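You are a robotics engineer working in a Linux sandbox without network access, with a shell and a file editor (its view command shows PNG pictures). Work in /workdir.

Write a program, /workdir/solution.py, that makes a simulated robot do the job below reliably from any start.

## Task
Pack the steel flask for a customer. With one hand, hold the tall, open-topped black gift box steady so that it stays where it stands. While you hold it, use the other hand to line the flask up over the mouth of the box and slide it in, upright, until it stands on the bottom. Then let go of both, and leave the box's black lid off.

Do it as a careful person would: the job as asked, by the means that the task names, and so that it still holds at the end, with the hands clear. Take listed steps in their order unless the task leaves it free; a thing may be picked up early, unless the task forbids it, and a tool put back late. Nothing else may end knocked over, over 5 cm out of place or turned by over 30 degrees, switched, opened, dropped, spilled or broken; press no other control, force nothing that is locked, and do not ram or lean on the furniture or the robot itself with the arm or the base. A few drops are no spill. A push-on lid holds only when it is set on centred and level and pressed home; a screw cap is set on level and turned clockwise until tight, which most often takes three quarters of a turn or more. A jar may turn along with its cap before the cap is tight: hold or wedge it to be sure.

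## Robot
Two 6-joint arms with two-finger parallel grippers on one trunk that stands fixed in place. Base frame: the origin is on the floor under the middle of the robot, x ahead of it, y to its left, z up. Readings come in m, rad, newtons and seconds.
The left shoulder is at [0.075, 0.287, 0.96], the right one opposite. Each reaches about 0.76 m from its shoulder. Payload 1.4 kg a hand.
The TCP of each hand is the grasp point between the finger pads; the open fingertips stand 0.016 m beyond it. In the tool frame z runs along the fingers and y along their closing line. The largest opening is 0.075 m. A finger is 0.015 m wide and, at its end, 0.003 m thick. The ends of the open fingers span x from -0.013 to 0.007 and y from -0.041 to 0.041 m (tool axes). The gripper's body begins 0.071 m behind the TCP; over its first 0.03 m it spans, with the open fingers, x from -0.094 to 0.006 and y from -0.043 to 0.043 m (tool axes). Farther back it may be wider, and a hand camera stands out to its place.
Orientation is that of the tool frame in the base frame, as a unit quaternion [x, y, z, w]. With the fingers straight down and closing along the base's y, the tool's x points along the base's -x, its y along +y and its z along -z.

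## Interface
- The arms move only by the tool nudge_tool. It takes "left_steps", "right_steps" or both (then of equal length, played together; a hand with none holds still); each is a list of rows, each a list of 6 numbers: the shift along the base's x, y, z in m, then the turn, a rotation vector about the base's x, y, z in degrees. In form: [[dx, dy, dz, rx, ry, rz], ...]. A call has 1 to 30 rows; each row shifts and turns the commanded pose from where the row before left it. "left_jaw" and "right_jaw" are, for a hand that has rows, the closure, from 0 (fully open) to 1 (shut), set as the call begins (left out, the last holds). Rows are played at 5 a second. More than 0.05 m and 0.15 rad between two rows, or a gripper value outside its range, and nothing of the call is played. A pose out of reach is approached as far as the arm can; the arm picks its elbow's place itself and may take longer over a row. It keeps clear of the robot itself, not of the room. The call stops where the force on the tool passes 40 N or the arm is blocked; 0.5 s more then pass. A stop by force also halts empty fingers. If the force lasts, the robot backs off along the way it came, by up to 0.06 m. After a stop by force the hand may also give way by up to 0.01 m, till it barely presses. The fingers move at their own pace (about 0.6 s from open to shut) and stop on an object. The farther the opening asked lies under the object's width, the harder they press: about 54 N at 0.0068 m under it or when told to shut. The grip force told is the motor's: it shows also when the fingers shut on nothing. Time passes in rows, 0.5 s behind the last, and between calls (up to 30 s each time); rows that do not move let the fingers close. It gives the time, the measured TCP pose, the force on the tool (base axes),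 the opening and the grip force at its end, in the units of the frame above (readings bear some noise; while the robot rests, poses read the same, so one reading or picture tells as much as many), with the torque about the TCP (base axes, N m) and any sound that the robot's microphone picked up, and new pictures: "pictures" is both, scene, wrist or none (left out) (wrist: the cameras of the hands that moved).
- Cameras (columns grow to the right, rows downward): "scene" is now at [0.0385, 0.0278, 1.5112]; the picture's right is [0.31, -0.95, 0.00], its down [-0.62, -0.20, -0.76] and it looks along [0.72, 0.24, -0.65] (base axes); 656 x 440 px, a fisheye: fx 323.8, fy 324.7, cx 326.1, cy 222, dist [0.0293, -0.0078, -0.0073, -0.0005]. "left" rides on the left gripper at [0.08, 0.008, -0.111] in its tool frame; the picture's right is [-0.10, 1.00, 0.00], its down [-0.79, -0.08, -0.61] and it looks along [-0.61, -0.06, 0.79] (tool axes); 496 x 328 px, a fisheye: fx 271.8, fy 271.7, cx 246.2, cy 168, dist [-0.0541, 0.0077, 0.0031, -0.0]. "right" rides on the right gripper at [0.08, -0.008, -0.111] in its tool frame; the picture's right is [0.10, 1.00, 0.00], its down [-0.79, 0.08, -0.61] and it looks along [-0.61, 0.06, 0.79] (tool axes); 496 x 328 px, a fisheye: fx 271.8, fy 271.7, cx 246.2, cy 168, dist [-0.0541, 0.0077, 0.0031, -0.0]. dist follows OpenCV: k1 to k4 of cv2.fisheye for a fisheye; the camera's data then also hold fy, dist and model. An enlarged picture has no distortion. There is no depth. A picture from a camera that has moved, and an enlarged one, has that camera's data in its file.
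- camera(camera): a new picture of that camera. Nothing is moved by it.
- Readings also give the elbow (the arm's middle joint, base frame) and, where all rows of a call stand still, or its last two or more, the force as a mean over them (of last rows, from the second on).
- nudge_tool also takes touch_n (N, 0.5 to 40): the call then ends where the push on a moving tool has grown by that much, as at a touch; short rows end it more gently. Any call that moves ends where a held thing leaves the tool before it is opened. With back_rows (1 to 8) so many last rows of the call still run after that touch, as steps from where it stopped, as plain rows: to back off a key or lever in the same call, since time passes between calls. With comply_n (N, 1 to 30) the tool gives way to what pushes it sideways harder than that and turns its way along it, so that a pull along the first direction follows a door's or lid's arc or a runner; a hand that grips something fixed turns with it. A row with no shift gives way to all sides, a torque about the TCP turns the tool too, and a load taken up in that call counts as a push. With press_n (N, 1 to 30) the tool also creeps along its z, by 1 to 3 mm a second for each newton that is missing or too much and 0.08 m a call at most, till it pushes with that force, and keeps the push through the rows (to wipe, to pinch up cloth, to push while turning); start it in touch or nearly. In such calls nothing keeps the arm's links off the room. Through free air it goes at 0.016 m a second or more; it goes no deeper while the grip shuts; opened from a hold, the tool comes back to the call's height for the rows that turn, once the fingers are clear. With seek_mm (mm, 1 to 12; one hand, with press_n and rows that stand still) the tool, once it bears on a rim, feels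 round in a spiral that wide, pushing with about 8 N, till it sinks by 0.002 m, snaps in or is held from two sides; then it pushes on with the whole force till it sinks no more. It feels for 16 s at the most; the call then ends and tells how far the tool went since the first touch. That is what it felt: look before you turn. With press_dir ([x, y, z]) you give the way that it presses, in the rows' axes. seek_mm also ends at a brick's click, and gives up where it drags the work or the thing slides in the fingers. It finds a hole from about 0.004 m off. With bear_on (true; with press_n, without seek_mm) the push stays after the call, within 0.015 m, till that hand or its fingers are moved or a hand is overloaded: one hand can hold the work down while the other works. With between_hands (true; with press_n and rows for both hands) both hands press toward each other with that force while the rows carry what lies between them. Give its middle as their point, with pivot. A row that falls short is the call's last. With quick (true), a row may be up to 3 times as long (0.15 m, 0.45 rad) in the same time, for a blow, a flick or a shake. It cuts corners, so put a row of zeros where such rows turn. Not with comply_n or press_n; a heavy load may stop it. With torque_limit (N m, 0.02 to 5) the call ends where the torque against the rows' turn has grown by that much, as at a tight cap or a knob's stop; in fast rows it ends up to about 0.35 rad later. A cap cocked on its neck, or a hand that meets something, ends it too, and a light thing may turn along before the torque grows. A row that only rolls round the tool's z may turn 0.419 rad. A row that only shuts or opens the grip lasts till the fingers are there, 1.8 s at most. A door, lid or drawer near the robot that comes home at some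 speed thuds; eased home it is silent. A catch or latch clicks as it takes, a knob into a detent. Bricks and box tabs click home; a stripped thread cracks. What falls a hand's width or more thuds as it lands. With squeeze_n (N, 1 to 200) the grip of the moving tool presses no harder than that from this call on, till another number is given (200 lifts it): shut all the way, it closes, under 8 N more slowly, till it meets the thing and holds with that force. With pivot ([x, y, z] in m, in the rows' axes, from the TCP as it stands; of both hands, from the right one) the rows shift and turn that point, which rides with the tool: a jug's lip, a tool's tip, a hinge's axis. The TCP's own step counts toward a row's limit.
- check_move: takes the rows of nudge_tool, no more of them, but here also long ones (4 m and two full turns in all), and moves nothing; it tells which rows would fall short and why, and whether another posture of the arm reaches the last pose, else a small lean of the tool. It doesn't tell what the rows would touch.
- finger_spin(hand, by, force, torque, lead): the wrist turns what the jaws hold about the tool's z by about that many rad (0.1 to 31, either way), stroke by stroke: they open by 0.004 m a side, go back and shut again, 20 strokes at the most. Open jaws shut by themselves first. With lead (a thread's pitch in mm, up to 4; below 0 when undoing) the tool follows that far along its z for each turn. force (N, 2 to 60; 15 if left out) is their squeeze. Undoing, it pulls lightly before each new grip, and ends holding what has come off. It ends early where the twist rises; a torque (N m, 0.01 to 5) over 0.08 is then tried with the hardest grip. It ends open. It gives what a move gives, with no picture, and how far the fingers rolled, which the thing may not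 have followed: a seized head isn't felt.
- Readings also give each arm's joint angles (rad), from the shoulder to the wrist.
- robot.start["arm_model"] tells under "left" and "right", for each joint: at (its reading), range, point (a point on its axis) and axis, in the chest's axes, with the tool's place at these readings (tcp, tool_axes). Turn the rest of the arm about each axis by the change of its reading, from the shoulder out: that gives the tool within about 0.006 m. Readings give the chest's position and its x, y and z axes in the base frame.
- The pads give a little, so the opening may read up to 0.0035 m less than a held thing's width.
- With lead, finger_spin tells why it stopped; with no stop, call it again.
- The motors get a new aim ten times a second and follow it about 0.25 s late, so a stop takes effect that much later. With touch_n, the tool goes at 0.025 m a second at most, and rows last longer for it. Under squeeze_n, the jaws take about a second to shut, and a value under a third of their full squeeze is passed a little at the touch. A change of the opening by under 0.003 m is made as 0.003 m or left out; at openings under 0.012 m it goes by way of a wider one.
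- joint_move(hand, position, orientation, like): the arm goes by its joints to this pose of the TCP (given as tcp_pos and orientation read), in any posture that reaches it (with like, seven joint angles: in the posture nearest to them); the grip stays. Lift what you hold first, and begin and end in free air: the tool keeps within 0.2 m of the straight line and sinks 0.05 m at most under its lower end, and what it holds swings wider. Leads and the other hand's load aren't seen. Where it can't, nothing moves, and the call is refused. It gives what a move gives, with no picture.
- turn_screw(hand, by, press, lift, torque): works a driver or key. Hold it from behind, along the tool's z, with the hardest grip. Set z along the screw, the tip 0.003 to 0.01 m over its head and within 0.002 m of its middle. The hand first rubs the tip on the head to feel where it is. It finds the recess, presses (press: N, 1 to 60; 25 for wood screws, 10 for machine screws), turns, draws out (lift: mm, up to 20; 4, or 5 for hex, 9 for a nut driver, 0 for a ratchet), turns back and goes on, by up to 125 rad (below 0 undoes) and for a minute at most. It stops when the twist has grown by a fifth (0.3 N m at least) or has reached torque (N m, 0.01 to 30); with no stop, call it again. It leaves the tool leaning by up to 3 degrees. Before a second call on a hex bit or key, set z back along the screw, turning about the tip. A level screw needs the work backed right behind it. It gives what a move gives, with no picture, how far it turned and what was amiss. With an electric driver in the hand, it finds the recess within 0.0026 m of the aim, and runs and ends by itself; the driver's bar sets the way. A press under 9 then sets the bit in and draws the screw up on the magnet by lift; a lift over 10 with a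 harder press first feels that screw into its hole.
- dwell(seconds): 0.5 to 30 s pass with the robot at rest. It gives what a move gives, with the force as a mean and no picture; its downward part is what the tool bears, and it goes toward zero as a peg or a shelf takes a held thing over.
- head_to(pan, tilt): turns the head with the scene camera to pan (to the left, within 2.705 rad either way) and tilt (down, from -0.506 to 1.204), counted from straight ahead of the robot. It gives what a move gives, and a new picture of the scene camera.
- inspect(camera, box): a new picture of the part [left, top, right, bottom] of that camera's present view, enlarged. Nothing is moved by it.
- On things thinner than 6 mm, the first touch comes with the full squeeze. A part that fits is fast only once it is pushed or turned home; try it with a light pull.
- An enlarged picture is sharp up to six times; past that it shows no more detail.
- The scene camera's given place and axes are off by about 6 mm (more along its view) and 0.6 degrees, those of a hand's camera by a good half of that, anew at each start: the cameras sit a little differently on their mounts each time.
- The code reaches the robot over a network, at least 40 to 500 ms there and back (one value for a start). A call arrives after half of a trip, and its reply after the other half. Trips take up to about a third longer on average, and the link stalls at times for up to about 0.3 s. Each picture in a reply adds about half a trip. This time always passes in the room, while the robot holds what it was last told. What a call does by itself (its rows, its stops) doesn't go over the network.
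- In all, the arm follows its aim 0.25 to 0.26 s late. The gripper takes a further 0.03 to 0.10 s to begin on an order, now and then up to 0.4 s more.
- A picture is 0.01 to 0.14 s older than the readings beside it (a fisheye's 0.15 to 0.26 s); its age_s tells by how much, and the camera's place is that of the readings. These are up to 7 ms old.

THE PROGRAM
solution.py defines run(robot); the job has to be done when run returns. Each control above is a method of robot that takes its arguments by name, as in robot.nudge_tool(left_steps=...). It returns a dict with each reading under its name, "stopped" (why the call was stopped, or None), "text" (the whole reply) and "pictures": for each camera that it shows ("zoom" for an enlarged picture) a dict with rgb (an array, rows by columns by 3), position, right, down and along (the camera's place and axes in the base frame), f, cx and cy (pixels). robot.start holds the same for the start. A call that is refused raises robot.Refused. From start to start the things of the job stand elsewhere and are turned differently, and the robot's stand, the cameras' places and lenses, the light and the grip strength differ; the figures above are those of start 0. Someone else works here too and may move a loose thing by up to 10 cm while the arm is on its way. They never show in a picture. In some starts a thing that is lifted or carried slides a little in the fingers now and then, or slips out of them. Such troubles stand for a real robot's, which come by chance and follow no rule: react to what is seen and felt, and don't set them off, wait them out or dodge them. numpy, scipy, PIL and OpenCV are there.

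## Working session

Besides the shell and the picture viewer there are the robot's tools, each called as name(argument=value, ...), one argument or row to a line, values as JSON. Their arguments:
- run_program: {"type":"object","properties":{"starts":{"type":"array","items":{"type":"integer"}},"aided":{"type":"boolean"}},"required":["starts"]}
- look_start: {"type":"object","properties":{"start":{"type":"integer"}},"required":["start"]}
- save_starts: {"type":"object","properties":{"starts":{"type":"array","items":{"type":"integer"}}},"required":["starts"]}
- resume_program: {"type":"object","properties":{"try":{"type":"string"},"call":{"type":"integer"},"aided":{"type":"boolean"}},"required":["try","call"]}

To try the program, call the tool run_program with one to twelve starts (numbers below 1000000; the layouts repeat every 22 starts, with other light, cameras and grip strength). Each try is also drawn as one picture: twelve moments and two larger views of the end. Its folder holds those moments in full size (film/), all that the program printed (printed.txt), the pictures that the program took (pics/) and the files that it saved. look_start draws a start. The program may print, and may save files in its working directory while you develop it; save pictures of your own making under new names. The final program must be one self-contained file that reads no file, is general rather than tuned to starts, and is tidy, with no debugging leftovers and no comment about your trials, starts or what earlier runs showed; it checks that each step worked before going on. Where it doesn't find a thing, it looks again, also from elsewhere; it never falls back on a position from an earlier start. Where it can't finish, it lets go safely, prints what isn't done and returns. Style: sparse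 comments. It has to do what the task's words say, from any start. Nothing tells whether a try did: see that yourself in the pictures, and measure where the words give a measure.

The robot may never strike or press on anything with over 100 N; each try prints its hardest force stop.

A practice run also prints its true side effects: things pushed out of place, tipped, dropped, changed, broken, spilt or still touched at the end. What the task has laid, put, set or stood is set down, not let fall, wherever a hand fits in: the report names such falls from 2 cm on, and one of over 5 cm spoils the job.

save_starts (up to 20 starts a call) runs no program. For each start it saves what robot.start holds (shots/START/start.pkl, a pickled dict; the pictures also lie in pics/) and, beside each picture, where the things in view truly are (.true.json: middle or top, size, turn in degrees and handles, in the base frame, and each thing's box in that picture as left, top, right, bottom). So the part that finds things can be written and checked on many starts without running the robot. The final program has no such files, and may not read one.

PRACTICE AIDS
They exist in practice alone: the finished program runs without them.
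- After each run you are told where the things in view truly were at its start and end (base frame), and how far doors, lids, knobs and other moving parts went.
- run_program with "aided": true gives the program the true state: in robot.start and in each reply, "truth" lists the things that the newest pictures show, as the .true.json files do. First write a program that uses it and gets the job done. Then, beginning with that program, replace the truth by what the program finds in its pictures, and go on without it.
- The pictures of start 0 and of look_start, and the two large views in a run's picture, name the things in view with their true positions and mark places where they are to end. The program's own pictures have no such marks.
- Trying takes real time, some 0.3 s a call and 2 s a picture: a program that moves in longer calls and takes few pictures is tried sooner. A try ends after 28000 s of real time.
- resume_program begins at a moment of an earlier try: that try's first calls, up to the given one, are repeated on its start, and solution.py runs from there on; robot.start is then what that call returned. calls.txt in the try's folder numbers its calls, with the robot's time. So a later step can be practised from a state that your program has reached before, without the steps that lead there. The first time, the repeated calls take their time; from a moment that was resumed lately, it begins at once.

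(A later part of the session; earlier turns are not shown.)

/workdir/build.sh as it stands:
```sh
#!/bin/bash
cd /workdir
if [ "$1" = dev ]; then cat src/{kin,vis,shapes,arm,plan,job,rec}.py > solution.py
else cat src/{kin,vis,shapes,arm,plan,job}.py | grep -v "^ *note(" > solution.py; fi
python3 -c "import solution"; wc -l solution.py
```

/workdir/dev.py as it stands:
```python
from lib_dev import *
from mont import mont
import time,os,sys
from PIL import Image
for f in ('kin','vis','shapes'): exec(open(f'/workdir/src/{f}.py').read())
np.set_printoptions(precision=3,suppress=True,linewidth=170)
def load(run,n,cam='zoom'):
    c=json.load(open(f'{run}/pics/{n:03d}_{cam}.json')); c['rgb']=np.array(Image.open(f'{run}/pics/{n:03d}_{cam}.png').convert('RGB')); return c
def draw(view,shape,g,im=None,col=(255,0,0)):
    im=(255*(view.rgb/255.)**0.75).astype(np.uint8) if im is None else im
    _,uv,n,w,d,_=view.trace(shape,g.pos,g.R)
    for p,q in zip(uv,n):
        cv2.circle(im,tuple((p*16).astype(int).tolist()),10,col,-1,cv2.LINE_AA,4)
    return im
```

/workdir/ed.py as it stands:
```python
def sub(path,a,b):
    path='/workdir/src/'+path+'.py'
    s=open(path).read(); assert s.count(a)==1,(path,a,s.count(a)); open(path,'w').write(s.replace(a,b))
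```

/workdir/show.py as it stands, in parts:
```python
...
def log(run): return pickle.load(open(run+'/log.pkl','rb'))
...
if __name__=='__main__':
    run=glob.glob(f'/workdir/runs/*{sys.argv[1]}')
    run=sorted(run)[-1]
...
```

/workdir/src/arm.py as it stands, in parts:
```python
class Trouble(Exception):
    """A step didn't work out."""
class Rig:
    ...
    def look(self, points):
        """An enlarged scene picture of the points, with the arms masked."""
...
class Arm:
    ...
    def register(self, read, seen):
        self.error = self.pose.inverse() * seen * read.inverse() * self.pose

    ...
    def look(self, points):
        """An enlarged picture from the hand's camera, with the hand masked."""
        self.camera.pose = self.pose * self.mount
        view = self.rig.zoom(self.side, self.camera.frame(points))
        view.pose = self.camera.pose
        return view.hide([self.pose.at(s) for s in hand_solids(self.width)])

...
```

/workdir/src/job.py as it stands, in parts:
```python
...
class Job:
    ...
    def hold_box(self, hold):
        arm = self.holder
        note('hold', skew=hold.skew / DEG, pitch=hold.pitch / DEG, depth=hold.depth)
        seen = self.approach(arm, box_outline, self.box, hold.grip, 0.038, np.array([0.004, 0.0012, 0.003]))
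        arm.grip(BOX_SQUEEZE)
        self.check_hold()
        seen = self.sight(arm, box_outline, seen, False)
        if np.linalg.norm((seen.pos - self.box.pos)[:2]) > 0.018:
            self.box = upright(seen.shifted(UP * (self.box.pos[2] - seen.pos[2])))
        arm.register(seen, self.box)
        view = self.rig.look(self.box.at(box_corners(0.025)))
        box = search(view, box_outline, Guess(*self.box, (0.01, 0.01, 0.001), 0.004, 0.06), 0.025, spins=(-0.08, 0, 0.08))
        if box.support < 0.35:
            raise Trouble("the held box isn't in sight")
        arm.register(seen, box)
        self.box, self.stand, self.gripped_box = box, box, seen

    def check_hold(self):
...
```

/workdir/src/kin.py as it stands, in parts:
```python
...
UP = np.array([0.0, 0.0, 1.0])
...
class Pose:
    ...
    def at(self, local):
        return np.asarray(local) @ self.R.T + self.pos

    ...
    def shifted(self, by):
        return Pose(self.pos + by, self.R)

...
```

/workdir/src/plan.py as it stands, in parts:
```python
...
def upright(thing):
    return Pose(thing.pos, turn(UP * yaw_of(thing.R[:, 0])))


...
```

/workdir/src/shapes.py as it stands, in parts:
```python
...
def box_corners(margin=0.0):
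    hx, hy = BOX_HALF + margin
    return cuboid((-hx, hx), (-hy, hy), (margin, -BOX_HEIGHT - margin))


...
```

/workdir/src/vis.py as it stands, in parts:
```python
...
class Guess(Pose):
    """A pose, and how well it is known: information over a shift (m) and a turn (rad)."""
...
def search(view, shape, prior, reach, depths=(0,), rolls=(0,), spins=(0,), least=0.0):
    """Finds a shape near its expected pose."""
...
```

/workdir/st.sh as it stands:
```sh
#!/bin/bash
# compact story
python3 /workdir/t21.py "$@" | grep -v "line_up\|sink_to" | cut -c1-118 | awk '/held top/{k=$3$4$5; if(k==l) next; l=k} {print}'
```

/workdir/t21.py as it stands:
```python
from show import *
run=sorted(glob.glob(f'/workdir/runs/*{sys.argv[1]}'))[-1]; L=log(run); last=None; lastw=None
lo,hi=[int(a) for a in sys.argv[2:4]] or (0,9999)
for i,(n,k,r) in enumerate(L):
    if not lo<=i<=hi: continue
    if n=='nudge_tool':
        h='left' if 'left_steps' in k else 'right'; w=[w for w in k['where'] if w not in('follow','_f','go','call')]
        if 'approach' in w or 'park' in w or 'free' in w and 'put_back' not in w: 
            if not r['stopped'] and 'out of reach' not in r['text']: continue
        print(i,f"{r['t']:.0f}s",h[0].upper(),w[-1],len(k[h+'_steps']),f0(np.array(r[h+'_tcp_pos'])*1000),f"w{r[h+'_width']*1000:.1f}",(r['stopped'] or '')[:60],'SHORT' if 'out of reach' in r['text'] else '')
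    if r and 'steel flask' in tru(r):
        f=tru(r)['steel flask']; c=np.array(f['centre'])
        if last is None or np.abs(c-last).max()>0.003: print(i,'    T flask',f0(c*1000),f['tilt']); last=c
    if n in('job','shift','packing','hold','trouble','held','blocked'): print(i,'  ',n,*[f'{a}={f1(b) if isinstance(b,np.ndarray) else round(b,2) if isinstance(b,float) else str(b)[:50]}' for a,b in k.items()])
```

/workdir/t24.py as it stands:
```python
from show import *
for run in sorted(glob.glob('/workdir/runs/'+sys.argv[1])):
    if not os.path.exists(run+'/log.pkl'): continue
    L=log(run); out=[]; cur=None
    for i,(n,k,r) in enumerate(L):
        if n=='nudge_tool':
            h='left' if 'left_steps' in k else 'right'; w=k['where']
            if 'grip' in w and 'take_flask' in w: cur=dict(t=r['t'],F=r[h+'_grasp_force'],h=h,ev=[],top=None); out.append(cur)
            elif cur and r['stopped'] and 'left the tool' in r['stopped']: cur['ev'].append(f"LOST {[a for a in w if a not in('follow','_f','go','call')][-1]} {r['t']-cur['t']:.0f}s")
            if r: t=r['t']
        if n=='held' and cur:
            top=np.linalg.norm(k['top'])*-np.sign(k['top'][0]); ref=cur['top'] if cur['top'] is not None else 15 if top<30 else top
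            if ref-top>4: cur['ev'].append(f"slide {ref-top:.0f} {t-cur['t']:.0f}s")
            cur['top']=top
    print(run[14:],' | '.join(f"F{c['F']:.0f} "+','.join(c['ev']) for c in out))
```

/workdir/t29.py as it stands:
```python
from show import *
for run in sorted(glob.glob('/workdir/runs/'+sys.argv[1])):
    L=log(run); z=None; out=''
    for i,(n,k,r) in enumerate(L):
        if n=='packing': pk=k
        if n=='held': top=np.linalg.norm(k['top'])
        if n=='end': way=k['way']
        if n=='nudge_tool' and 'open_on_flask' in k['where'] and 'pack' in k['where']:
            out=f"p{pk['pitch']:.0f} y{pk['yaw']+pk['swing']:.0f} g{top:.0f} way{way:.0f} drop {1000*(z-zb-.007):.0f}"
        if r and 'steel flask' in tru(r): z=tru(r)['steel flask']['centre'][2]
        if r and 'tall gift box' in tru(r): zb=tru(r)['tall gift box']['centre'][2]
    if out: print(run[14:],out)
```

```bash
cd /workdir && python3 t29.py '022_*'; python3 t24.py '02[12]_*'; ./st.sh 022_start1103 | cut -c1-150 | grep -v " T " | head -40; ./st.sh 021_start1121 | cut -c1-150 | head -50
```

```text
022_start1100 p0 y0 g16 way-3 drop 9
022_start1101 p15 y-15 g16 way-4 drop 5
022_start1102 p15 y0 g15 way0 drop 12
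022_start1103 p15 y-60 g16 way-1 drop 1
022_start1104 p15 y-30 g16 way-4 drop 6
022_start1105 p15 y0 g1 way-3 drop 0
022_start1106 p15 y0 g14 way-4 drop 5
022_start1107 p10 y-60 g16 way-1 drop 7
022_start1108 p15 y-60 g14 way1 drop 5
022_start1109 p15 y0 g14 way-3 drop 5
022_start1110 p15 y-60 g15 way-4 drop 4
022_start1112 p0 y-45 g22 way-3 drop 15
021_start1111 F52 
021_start1112 
021_start1113 F55 slide 7 9s,slide 5 13s,slide 4 24s
021_start1114 F56 
021_start1115 F55 
021_start1116 F52 
021_start1117 F52 
021_start1118 F55 
021_start1119 F58 
021_start1120 F53 
021_start1121 F60 LOST carry 5s | F60  | F60  | F60 
022_start1100 F54 
022_start1101 F50 
022_start1102 F52 
022_start1103 F59 LOST take_weight 3s | F58 
022_start1104 F56 
022_start1105 F58 LOST carry 5s | F58 slide 6 8s,slide 7 12s
022_start1106 F51 
022_start1107 F57 
022_start1108 F49 
022_start1109 F60 
022_start1110 F59 
022_start1112 F58 
16    job cost=2.99 arm=left
17    hold skew=7.0 pitch=12.0 depth=0.03
37 51s R grip 9 [464 -40 951] w65.5  
43    packing cost=2.08 bearing=-38.76 yaw=-45.0 pitch=15.0 lean=0.0 swing=-15.0
62 69s L grip 9 [454 192 974] w46.4  
66 72s L take_weight 7 [457 191 1018] w0.0 stopped in row 7 (left hand): the held thing left the tool;  
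67    trouble what=Trouble text=('stopped in row 7 (left hand): the held thing lef
91    job cost=2.95 arm=left
92    hold skew=7.0 pitch=12.0 depth=0.03
113 126s R grip 9 [463 -41 953] w65.6  
119    packing cost=2.09 bearing=-38.83 yaw=-45.0 pitch=15.0 lean=0.0 swing=-15.0
144 148s L grip 9 [454 190 974] w45.7  
148 151s L take_weight 7 [451 192 1003] w45.7  
152    held top=[-12.8 -0.1 -7.7] axis=[-0.4 -16.0] same=0.67 new=0.68
153 158s L carry 29 [548 32 1179] w45.0  
157    held top=[-10.7 -0.4 -11.2] axis=[-0.4 -17.5] same=0.41 new=0.72
163 162s L carry 12 [500 -64 1176] w44.9  
167    held top=[-9.0 -0.2 -13.5] axis=[-0.6 -21.9] same=0.26 new=0.69
290 203s L enter 8 [509 -67 1122] w44.9  
349 226s L open 5 [508 -70 981] w50.9  
351 228s L pack 5 [510 -72 1026] w50.9  
16    job cost=1.08 arm=left
17    hold skew=0.0 pitch=16.0 depth=0.03
42 49s R grip 9 [533 54 940] w63.0  
48    packing cost=1.08 bearing=-24.29 yaw=-30.0 pitch=15.0 lean=0.0 swing=0.0
69 66s L grip 9 [458 302 971] w45.6  
73 68s L take_weight 7 [456 302 1000] w45.6  
77    held top=[-13.9 -1.2 -4.6] axis=[-0.3 -14.8] same=0.65 new=0.65
78 70s L carry 25 [461 303 1061] w0.0 stopped in row 5 (left hand): the held thing left the tool;  
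79    trouble what=Trouble text=('stopped in row 5 (left hand): the held thing lef
109    job cost=inf arm=left
111    shift cost=8.4 arm=left grip=[-6.0 0.0 -100.0] place=[396.2 223.1 820.0] axis=[-0.0 -1.0 0.0]
135 136s L grip 9 [587 248 826] w48.4  
139 138s L take_weight 7 [579 249 849] w48.4  
143    held top=[-89.0 -1.2 45.3] axis=[-0.3 24.3] same=0.42 new=0.43
144 146s L travel 30 [489 309 895] w48.4  
145 152s L travel 30 [401 323 892] w48.4  
146 153s L travel 2 [401 323 892] w48.4  
150 156s L settle 5 [391 319 852] w48.4  
152 158s L set_down 9 [393 319 823] w48.4  
154 159s L set_down 3 [394 319 822] w48.4  
156 161s L set_down 3 [395 319 821] w48.4  
158 162s L set_down 3 [394 319 822] w48.4  
160 164s L open 5 [394 319 820] w54.5  
190    job cost=inf arm=left
192    shift cost=1.08 arm=left grip=[-6.0 0.0 -65.0] place=[496.0 220.0 980.0] axis=[0.0 0.0 1.0]
210 229s L grip 9 [393 283 815] w46.8  
214 232s L take_weight 7 [388 284 848] w46.8  
218    held top=[-61.6 -0.9 -16.3] axis=[0.0 -14.7] same=0.51 new=0.64
219 239s L travel 30 [462 243 967] w46.8  
220 244s L travel 25 [486 221 973] w46.8  
224 246s L settle 4 [501 215 943] w46.8  
226 249s L set_down 10 [503 215 925] w46.8  
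228 250s L set_down 3 [504 215 925] w46.8  
230 252s L open 5 [502 214 921] w53.8  
250    job cost=0.78 arm=left
251    hold skew=0.0 pitch=16.0 depth=0.03
278 297s R grip 9 [532 55 937] w63.0  
284    packing cost=0.78 bearing=-24.19 yaw=-30.0 pitch=15.0 lean=0.0 swing=0.0
303 313s L grip 9 [505 213 972] w45.6  
307 316s L take_weight 7 [501 213 998] w45.6  
311    held top=[-12.7 -0.3 -5.3] axis=[0.4 -14.0] same=0.7 new=0.7
312 320s L carry 19 [518 164 1175] w45.6  
322 325s L carry 11 [556 71 1170] w45.6  
353 333s L enter 7 [554 67 1134] w45.6  
408 353s L open 5 [560 72 982] w51.7  
410 355s L pack 6 [560 73 1012] w51.7  
```

```bash
cd /workdir && python3 show.py 022_start1112 nT | cut -c1-150 | tail -62; python3 show.py 022_start1102 nT | cut -c1-150 | tail -14
```

```text
46    packing cost=4.857 bearing=-58.891 yaw=-15.0 pitch=0.0 lean=0.0 swing=-30.0
49    T left t box [412 -295 883] y177 t1 flask [528 136 888] y-83 t0
53    T left t box [412 -296 883] y177 t1 flask [528 136 888] y-83 t0
61    T left t box [412 -296 883] y177 t1 flask [528 136 888] y-83 t0
75    T left t box [412 -296 883] y177 t1 flask [528 136 888] y-83 t0
79    T left t box [412 -296 883] y177 t1 flask [529 137 888] y-83 t1
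83    T left t box [412 -296 883] y177 t1 flask [526 137 908] y-83 t1
85    held top=[-20.5 0.1 2.8] axis=[0.2 0.2] same=0.675 new=0.684
89    T left t box [412 -296 883] y177 t1 flask [465 -203 1092] y-116 t1
91    held top=[-18.9 0.2 1.9] axis=[0.7 1.6] same=0.537 new=0.752
92    T scene t box [412 -296 883] y177 t1 flask [465 -203 1092] y-116 t1
96    rel by=scene foot=[48.6 96.9 30.7] tilt=[-0.1 -1.5]
99    T left t box [412 -296 883] y177 t1 flask [415 -292 1084] y-128 t0
101    held top=[-20.0 -0.0 2.6] axis=[0.9 0.8] same=0.522 new=0.63
102    T scene t box [412 -296 883] y177 t1 flask [415 -292 1084] y-128 t0
105    rel by=scene foot=[2.2 4.5 24.2] tilt=[-0.5 -0.5]
106    T right t box [412 -296 883] y177 t1 flask [415 -292 1084] y-128 t0
109    rel by=side foot=[2.9 3.1 23.0] tilt=[-0.5 -0.5]
118    T left t box [412 -296 883] y177 t1 flask [411 -297 1069] y-128 t1
120    held top=[-20.0 -0.0 2.6] axis=[0.9 0.8] same=0.674 new=0.678
121    T scene t box [412 -296 883] y177 t1 flask [411 -297 1069] y-128 t1
124    rel by=scene foot=[-2.8 0.3 8.2] tilt=[-0.1 -1.0]
125    T right t box [412 -296 883] y177 t1 flask [411 -297 1069] y-128 t1
128    rel by=side foot=[-1.5 -1.6 6.4] tilt=[-0.1 -0.9]
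131    T left t box [412 -296 883] y177 t1 flask [411 -298 1065] y-128 t1
133    held top=[-20.0 -0.0 2.6] axis=[0.9 0.8] same=0.672 new=0.675
134    T scene t box [412 -296 883] y177 t1 flask [411 -298 1065] y-128 t1
137    rel by=scene foot=[-3.1 -0.2 4.0] tilt=[0.4 -1.3]
138    T right t box [412 -296 883] y177 t1 flask [411 -298 1065] y-128 t1
141    rel by=side foot=[-2.3 -1.7 2.7] tilt=[0.4 -1.2]
144    T left t box [412 -296 883] y177 t1 flask [411 -297 1056] y-129 t1
146    held top=[-20.0 -0.0 2.6] axis=[0.9 0.8] same=0.666 new=0.669
147    T scene t box [412 -296 883] y177 t1 flask [411 -297 1056] y-129 t1
150    rel by=scene foot=[-3.1 1.8 -5.7] tilt=[0.8 -1.8]
151    T right t box [412 -296 883] y177 t1 flask [411 -297 1056] y-129 t1
154    rel by=side foot=[-2.0 0.1 -7.3] tilt=[0.8 -1.7]
157    T left t box [412 -296 883] y177 t1 flask [414 -295 1047] y-128 t1
159    held top=[-20.0 -0.0 2.6] axis=[0.9 0.8] same=0.673 new=0.675
160    T scene t box [412 -296 883] y177 t1 flask [414 -295 1047] y-128 t1
163    rel by=scene foot=[0.6 2.4 -15.5] tilt=[0.5 -1.5]
164    T right t box [412 -296 883] y177 t1 flask [414 -295 1047] y-128 t1
167    rel by=side foot=[1.1 1.4 -16.1] tilt=[0.4 -1.4]
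170    T left t box [412 -296 883] y177 t1 flask [412 -292 1023] y-133 t1
172    held top=[-20.0 -0.0 2.6] axis=[0.9 0.8] same=0.687 new=0.69
173    T scene t box [412 -296 883] y177 t1 flask [412 -292 1023] y-133 t1
176    rel by=scene foot=[0.5 2.4 -40.1] tilt=[0.0 0.0]
177    T right t box [412 -296 883] y177 t1 flask [412 -292 1023] y-133 t1
180    rel by=side foot=[0.3 2.2 -39.8] tilt=[0.0 0.1]
183    T left t box [412 -295 883] y177 t1 flask [410 -290 995] y-147 t2
185    held top=[-21.8 0.0 3.6] axis=[1.8 -0.5] same=0.499 new=0.614
188    T left t box [412 -294 883] y177 t0 flask [414 -290 947] y-158 t1
190    mouth foot=[0.1 -1.2 -114.2] tilt=[-0.2 1.1] s=0.421
193    T left t box [412 -293 883] y177 t0 flask [418 -290 920] y-158 t1
195    mouth foot=[3.2 -0.2 -141.1] tilt=[0.0 -0.2] s=0.601
198    T left t box [412 -293 883] y177 t0 flask [422 -291 905] y-156 t2
200    mouth foot=[8.0 -3.0 -155.3] tilt=[-0.7 0.9] s=0.642
201    end way=-3.03
204    T left t box [412 -293 883] y177 t0 flask [422 -290 905] y-156 t2
206    mouth foot=[7.5 -2.0 -155.6] tilt=[-0.5 0.7] s=0.645
207    end way=-3.042
223    T scene t box [412 -293 883] y177 t0 flask [424 -290 890] y-157 t0
226    packed at=[11.2 4.5 13.2] box=0.723 cap=0.692
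157    T left t box [407 -160 888] y70 t0 flask [408 -154 987] y170 t1
159    held top=[-12.9 -0.3 -6.8] axis=[-0.4 -14.8] same=0.661 new=0.683
162    T left t box [407 -160 888] y70 t0 flask [409 -153 956] y170 t2
164    mouth foot=[3.8 -0.2 -112.0] tilt=[0.4 0.6] s=0.25
167    T left t box [407 -160 888] y70 t0 flask [411 -154 924] y170 t1
169    mouth foot=[7.4 -1.4 -145.4] tilt=[-0.0 0.2] s=0.542
172    T left t box [407 -160 888] y70 t0 flask [412 -155 908] y170 t1
174    mouth foot=[7.3 -1.8 -161.4] tilt=[-0.2 -0.2] s=0.497
175    end way=0.239
178    T left t box [407 -160 888] y70 t0 flask [412 -156 907] y171 t1
180    mouth foot=[5.1 -4.0 -161.7] tilt=[0.2 0.4] s=0.506
181    end way=0.039
198    T scene t box [407 -160 888] y70 t0 flask [412 -156 895] y170 t0
201    packed at=[4.1 -5.4 12.2] box=0.644 cap=0.734
```

```bash
cd /workdir && cat > t33.py <<'E'
from show import *
import collections
G=collections.defaultdict(list)
for pat in sys.argv[1:]:
  for run in sorted(glob.glob('/workdir/runs/'+pat)):
    L=log(run); ctx=None
    for i,(n,k,r) in enumerate(L):
        if n=='inspect': ctx=k['where']
        if n=='search':
            pos,R,info,s=k['out']
            key=(k['where'][-1],k['where'][0],k['shape'][:5],k['index'][1] if k['index'] else '', 'up' if k['prior'][1][2,2]>0.7 else 'ly', k['a'][1] if len(k['a'])>1 and isinstance(k['a'][1],float) else k['a'][0])
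            G[key].append((s,run[14:].replace('_start','/'),i))
for key,v in sorted(G.items(),key=lambda kv:str(kv[0])):
    v.sort(); s=np.array([a[0] for a in v])
    print(*key,'n',len(v),np.percentile(s,[0,2,10,50]).round(2),[f'{a[1]}:{a[2]}' for a in v[:2]])
E
python3 t33.py '014_*' '02[12]_*'
```

```text
check_grip lower flask left up 0.016 n 33 [0.59 0.59 0.61 0.68] ['014/223:144', '014/229:146']
check_grip measure flask left up 0.016 n 181 [0.49 0.54 0.62 0.69] ['014/223:118', '021/1115:86']
check_grip take_flask flask left ly 0.016 n 2 [0.43 0.44 0.45 0.54] ['021/1121:142', '021/1121:217']
check_grip take_flask flask left up 0.016 n 37 [0.58 0.59 0.61 0.67] ['021/1118:80', '014/221:100']
find find_box box_o scene up 0.008 n 41 [0.7  0.7  0.72 0.82] ['014/222:13', '022/1107:13']
find survey flask scene ly 0.008 n 4 [0.35 0.36 0.38 0.49] ['021/1121:187', '021/1121:189']
find survey flask scene up 0.008 n 45 [0.24 0.24 0.27 0.59] ['021/1121:183', '021/1121:106']
hold_box pack box_o scene up 0.025 n 39 [0.43 0.48 0.53 0.72] ['021/1111:42', '021/1115:44']
is_packed run box_o scene up 0.02 n 14 [0.64 0.65 0.69 0.76] ['014/222:178', '014/229:187']
is_packed run cap_t scene up 0.016 n 14 [0.19 0.2  0.22 0.67] ['014/220:192', '014/225:93']
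is_packed work box_o scene up 0.02 n 27 [0.64 0.64 0.66 0.79] ['022/1107:209', '022/1102:199']
is_packed work cap_t scene up 0.016 n 27 [0.17 0.18 0.2  0.67] ['022/1105:109', '021/1121:94']
measure carry box_o scene up 0.012 n 66 [0.39 0.44 0.56 0.75] ['021/1119:87', '014/228:107']
measure carry flask scene up 0.008 n 66 [0.15 0.35 0.5  0.59] ['022/1107:91', '021/1111:82']
measure enter box_o scene up 0.012 n 33 [0.42 0.43 0.5  0.74] ['014/228:165', '021/1111:123']
measure enter flask scene up 0.008 n 33 [0.43 0.44 0.46 0.59] ['014/221:147', '022/1101:132']
measure line_up box_o scene up 0.012 n 49 [0.42 0.42 0.43 0.73] ['021/1111:110', '014/228:137']
measure line_up flask scene up 0.008 n 49 [0.46 0.46 0.51 0.61] ['014/220:291', '014/225:197']
measure lower box_o scene up 0.012 n 33 [0.39 0.43 0.48 0.74] ['021/1111:136', '014/228:178']
measure lower flask scene up 0.008 n 33 [0.4  0.4  0.44 0.56] ['022/1101:146', '014/221:160']
mouth_look lower box_o left up 0.012 n 146 [0.16 0.25 0.34 0.53] ['021/1113:146', '022/1105:247']
side_look measure box_o right up 0.005 n 148 [0.65 0.66 0.74 0.82] ['022/1110:113', '022/1110:95']
side_look measure flask right up 0.006 n 148 [0.   0.   0.38 0.54] ['014/230:98', '014/230:114']
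side_look measure flask right up 0.016 n 22 [0.   0.   0.   0.45] ['014/230:99', '014/230:115']
sight approach box_o right up 0.012 n 90 [0.62 0.67 0.81 0.85] ['022/1110:40', '014/230:34']
sight approach box_o right up 0.04 n 78 [0.59 0.66 0.76 0.83] ['022/1110:26', '014/230:26']
sight approach flask left ly 0.012 n 4 [0.49 0.49 0.49 0.52] ['021/1121:209', '021/1121:134']
sight approach flask left ly 0.04 n 4 [0.53 0.53 0.53 0.55] ['021/1121:201', '021/1121:197']
sight approach flask left up 0.012 n 84 [0.53 0.54 0.59 0.64] ['021/1118:68', '021/1118:72']
sight approach flask left up 0.04 n 78 [0.53 0.56 0.57 0.63] ['014/222:44', '022/1107:52']
sight hold_box box_o right up 0.012 n 39 [0.64 0.66 0.81 0.86] ['022/1110:44', '014/230:42']
sight take_flask flask left ly 0.012 n 2 [0.46 0.46 0.47 0.5 ] ['021/1121:138', '021/1121:213']
sight take_flask flask left up 0.012 n 39 [0.57 0.59 0.61 0.68] ['021/1118:76', '021/1114:72']
wide_search measure flask scene up 0.03 n 33 [0.49 0.49 0.5  0.55] ['014/225:169', '021/1117:80']
wide_search shift_flask flask scene ly 0.03 n 1 [0.45 0.45 0.45 0.45] ['021/1121:149']
wide_search shift_flask flask scene up 0.03 n 1 [0.5 0.5 0.5 0.5] ['021/1121:223']
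```

```bash
cd /workdir && cat >> t33.py <<'E'
print()
for key,v in G.items():
    if key[0]=='is_packed' and key[2]=='cap_t' or key[:2]==('find','survey'): print(key,[(round(a[0],2),a[1]) for a in v if a[0]<0.56])
E
python3 t33.py '01[1345]_*' '02[12]_*' | sed -n '/^$/,$p' | cut -c1-900; python3 show.py 021_start1111 p 460 42 136 110
```

```text
('find', 'survey', 'box_o', 'scene', 'up', 0.008) []
('find', 'survey', 'flask', 'scene', 'up', 0.008) [(0.19, '011/117'), (0.2, '011/117'), (0.2, '011/117'), (0.2, '011/117'), (0.22, '011/117'), (0.23, '011/117'), (0.23, '011/117'), (0.23, '011/117'), (0.23, '011/117'), (0.23, '011/117'), (0.23, '011/117'), (0.23, '011/117'), (0.23, '011/117'), (0.23, '011/117'), (0.23, '011/117'), (0.23, '011/117'), (0.23, '011/117'), (0.23, '011/117'), (0.24, '011/117'), (0.24, '011/117'), (0.24, '011/117'), (0.24, '011/117'), (0.24, '011/117'), (0.24, '011/117'), (0.24, '011/117'), (0.24, '021/1121'), (0.24, '011/117'), (0.24, '011/117'), (0.24, '011/117'), (0.24, '021/1121'), (0.24, '011/117'), (0.24, '011/117'), (0.25, '011/117'), (0.25, '021/1121'), (0.25, '011/117'), (0.25, '021/1121'), (0.25, '011/117'), (0.25, '011/117'), (0.25, '011/117'), (0.25, '013/122'), (0.25, '013/122'), (0.26, '011/117'), (0.27, '013/122'), (0.27, '013/122'), (0.27, '013/
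('is_packed', 'attempt', 'cap_t', 'scene', 'up', 0.016) [(0.18, '011/117'), (0.21, '011/117'), (0.21, '011/117'), (0.23, '011/117'), (0.23, '011/117'), (0.24, '011/117')]
('is_packed', 'run', 'cap_t', 'scene', 'up', 0.016) [(0.19, '015/252'), (0.19, '014/220'), (0.22, '014/225'), (0.22, '015/230'), (0.23, '015/230'), (0.23, '014/220'), (0.24, '013/122'), (0.24, '015/230'), (0.24, '013/122'), (0.24, '013/122'), (0.25, '013/122'), (0.25, '013/122'), (0.26, '013/122')]
('find', 'survey', 'flask', 'scene', 'ly', 0.008) [(0.35, '021/1121'), (0.43, '021/1121'), (0.55, '021/1121'), (0.56, '013/122')]
('is_packed', 'work', 'cap_t', 'scene', 'up', 0.016) [(0.17, '022/1105'), (0.19, '021/1121'), (0.2, '021/1121'), (0.2, '021/1121'), (0.2, '022/1103')]
```

View /workdir/pics/m.png

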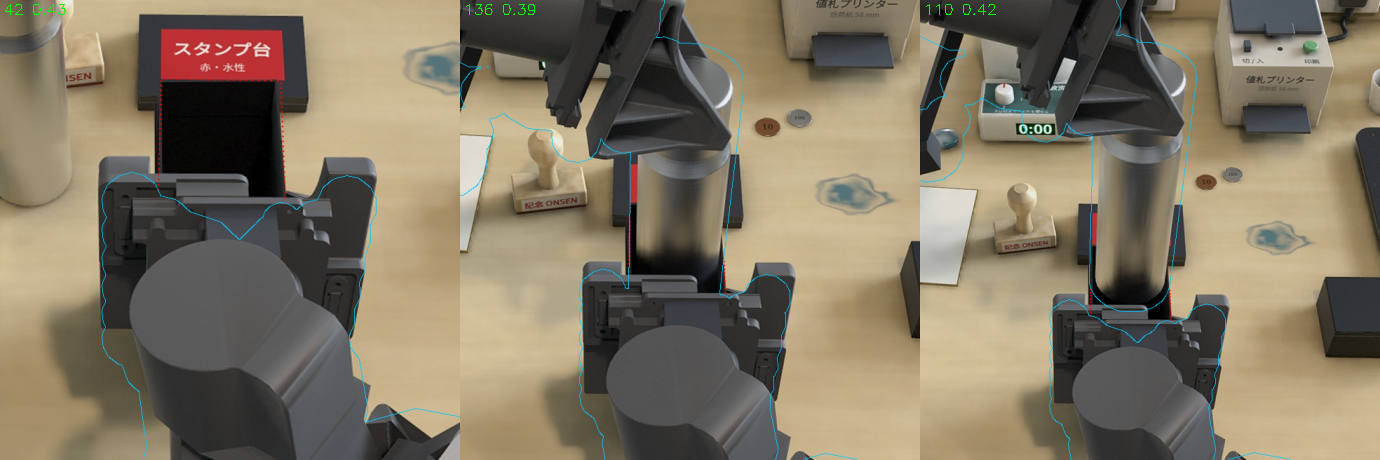

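```bash
cd /workdir && python3 - <<'E'
from ed import *
sub('job','''        if np.linalg.norm((seen.pos - self.box.pos)[:2]) > 0.018:
            self.box = upright(seen.shifted(UP * (self.box.pos[2] - seen.pos[2])))
        arm.register(seen, self.box)
        view = self.rig.look(self.box.at(box_corners(0.025)))
        box = search(view, box_outline, Guess(*self.box, (0.01, 0.01, 0.001), 0.004, 0.06), 0.025, spins=(-0.08, 0, 0.08))
        if box.support < 0.35:
            raise Trouble("the held box isn't in sight")
        arm.register(seen, box)
        self.box, self.stand, self.gripped_box = box, box, seen
''','''        shift = np.linalg.norm((seen.pos - self.box.pos)[:2])
        expected = upright(seen.shifted(UP * (self.box.pos[2] - seen.pos[2]))) if shift > 0.018 else self.box
        arm.register(seen, expected)
        view = self.rig.look(expected.at(box_corners(0.025)))
        box = search(view, box_outline, Guess(*expected, (0.01, 0.01, 0.001), 0.004, 0.06), 0.025, spins=(-0.08, 0, 0.08))
        if box.support > 0.35:
            self.box = box
        elif shift > 0.03:
            raise Trouble("the held box isn't in sight")
        arm.register(seen, self.box)
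        self.stand, self.gripped_box = self.box, seen
''')
E
cat > t34.py <<'E'
from show import *
out=[];sh=[]
for pat in sys.argv[1:]:
  for run in sorted(glob.glob('/workdir/runs/'+pat)):
    L=log(run); f=None; b=None
    for i,(n,k,r) in enumerate(L):
        if n=='search' and k['where'][-1]=='find' and k['shape'][0]=='f' and f is None: f=k['out'][3]; out.append((round(f,2),run[14:].replace('_start','/')))
        if n=='search' and k['where'][-1]=='find' and k['shape'][0]=='b': b=k['out'][0]
        if n=='search' and k['where']==['hold_box','sight']: sh.append(np.linalg.norm((k['out'][0]-b)[:2])*1000)
print(sorted(out)[:8]); print(np.percentile(sh,[50,90,100]))
E
python3 t34.py '01[1345]_*' '02[12]_*'; ./build.sh dev
```

```text
[(0.51, '022/1104'), (0.53, '021/1119'), (0.54, '014/220'), (0.55, '011/110'), (0.56, '011/130'), (0.56, '014/224'), (0.57, '011/126'), (0.57, '011/128')]
[ 9.929 16.033 23.02 ]
1497 solution.py
```

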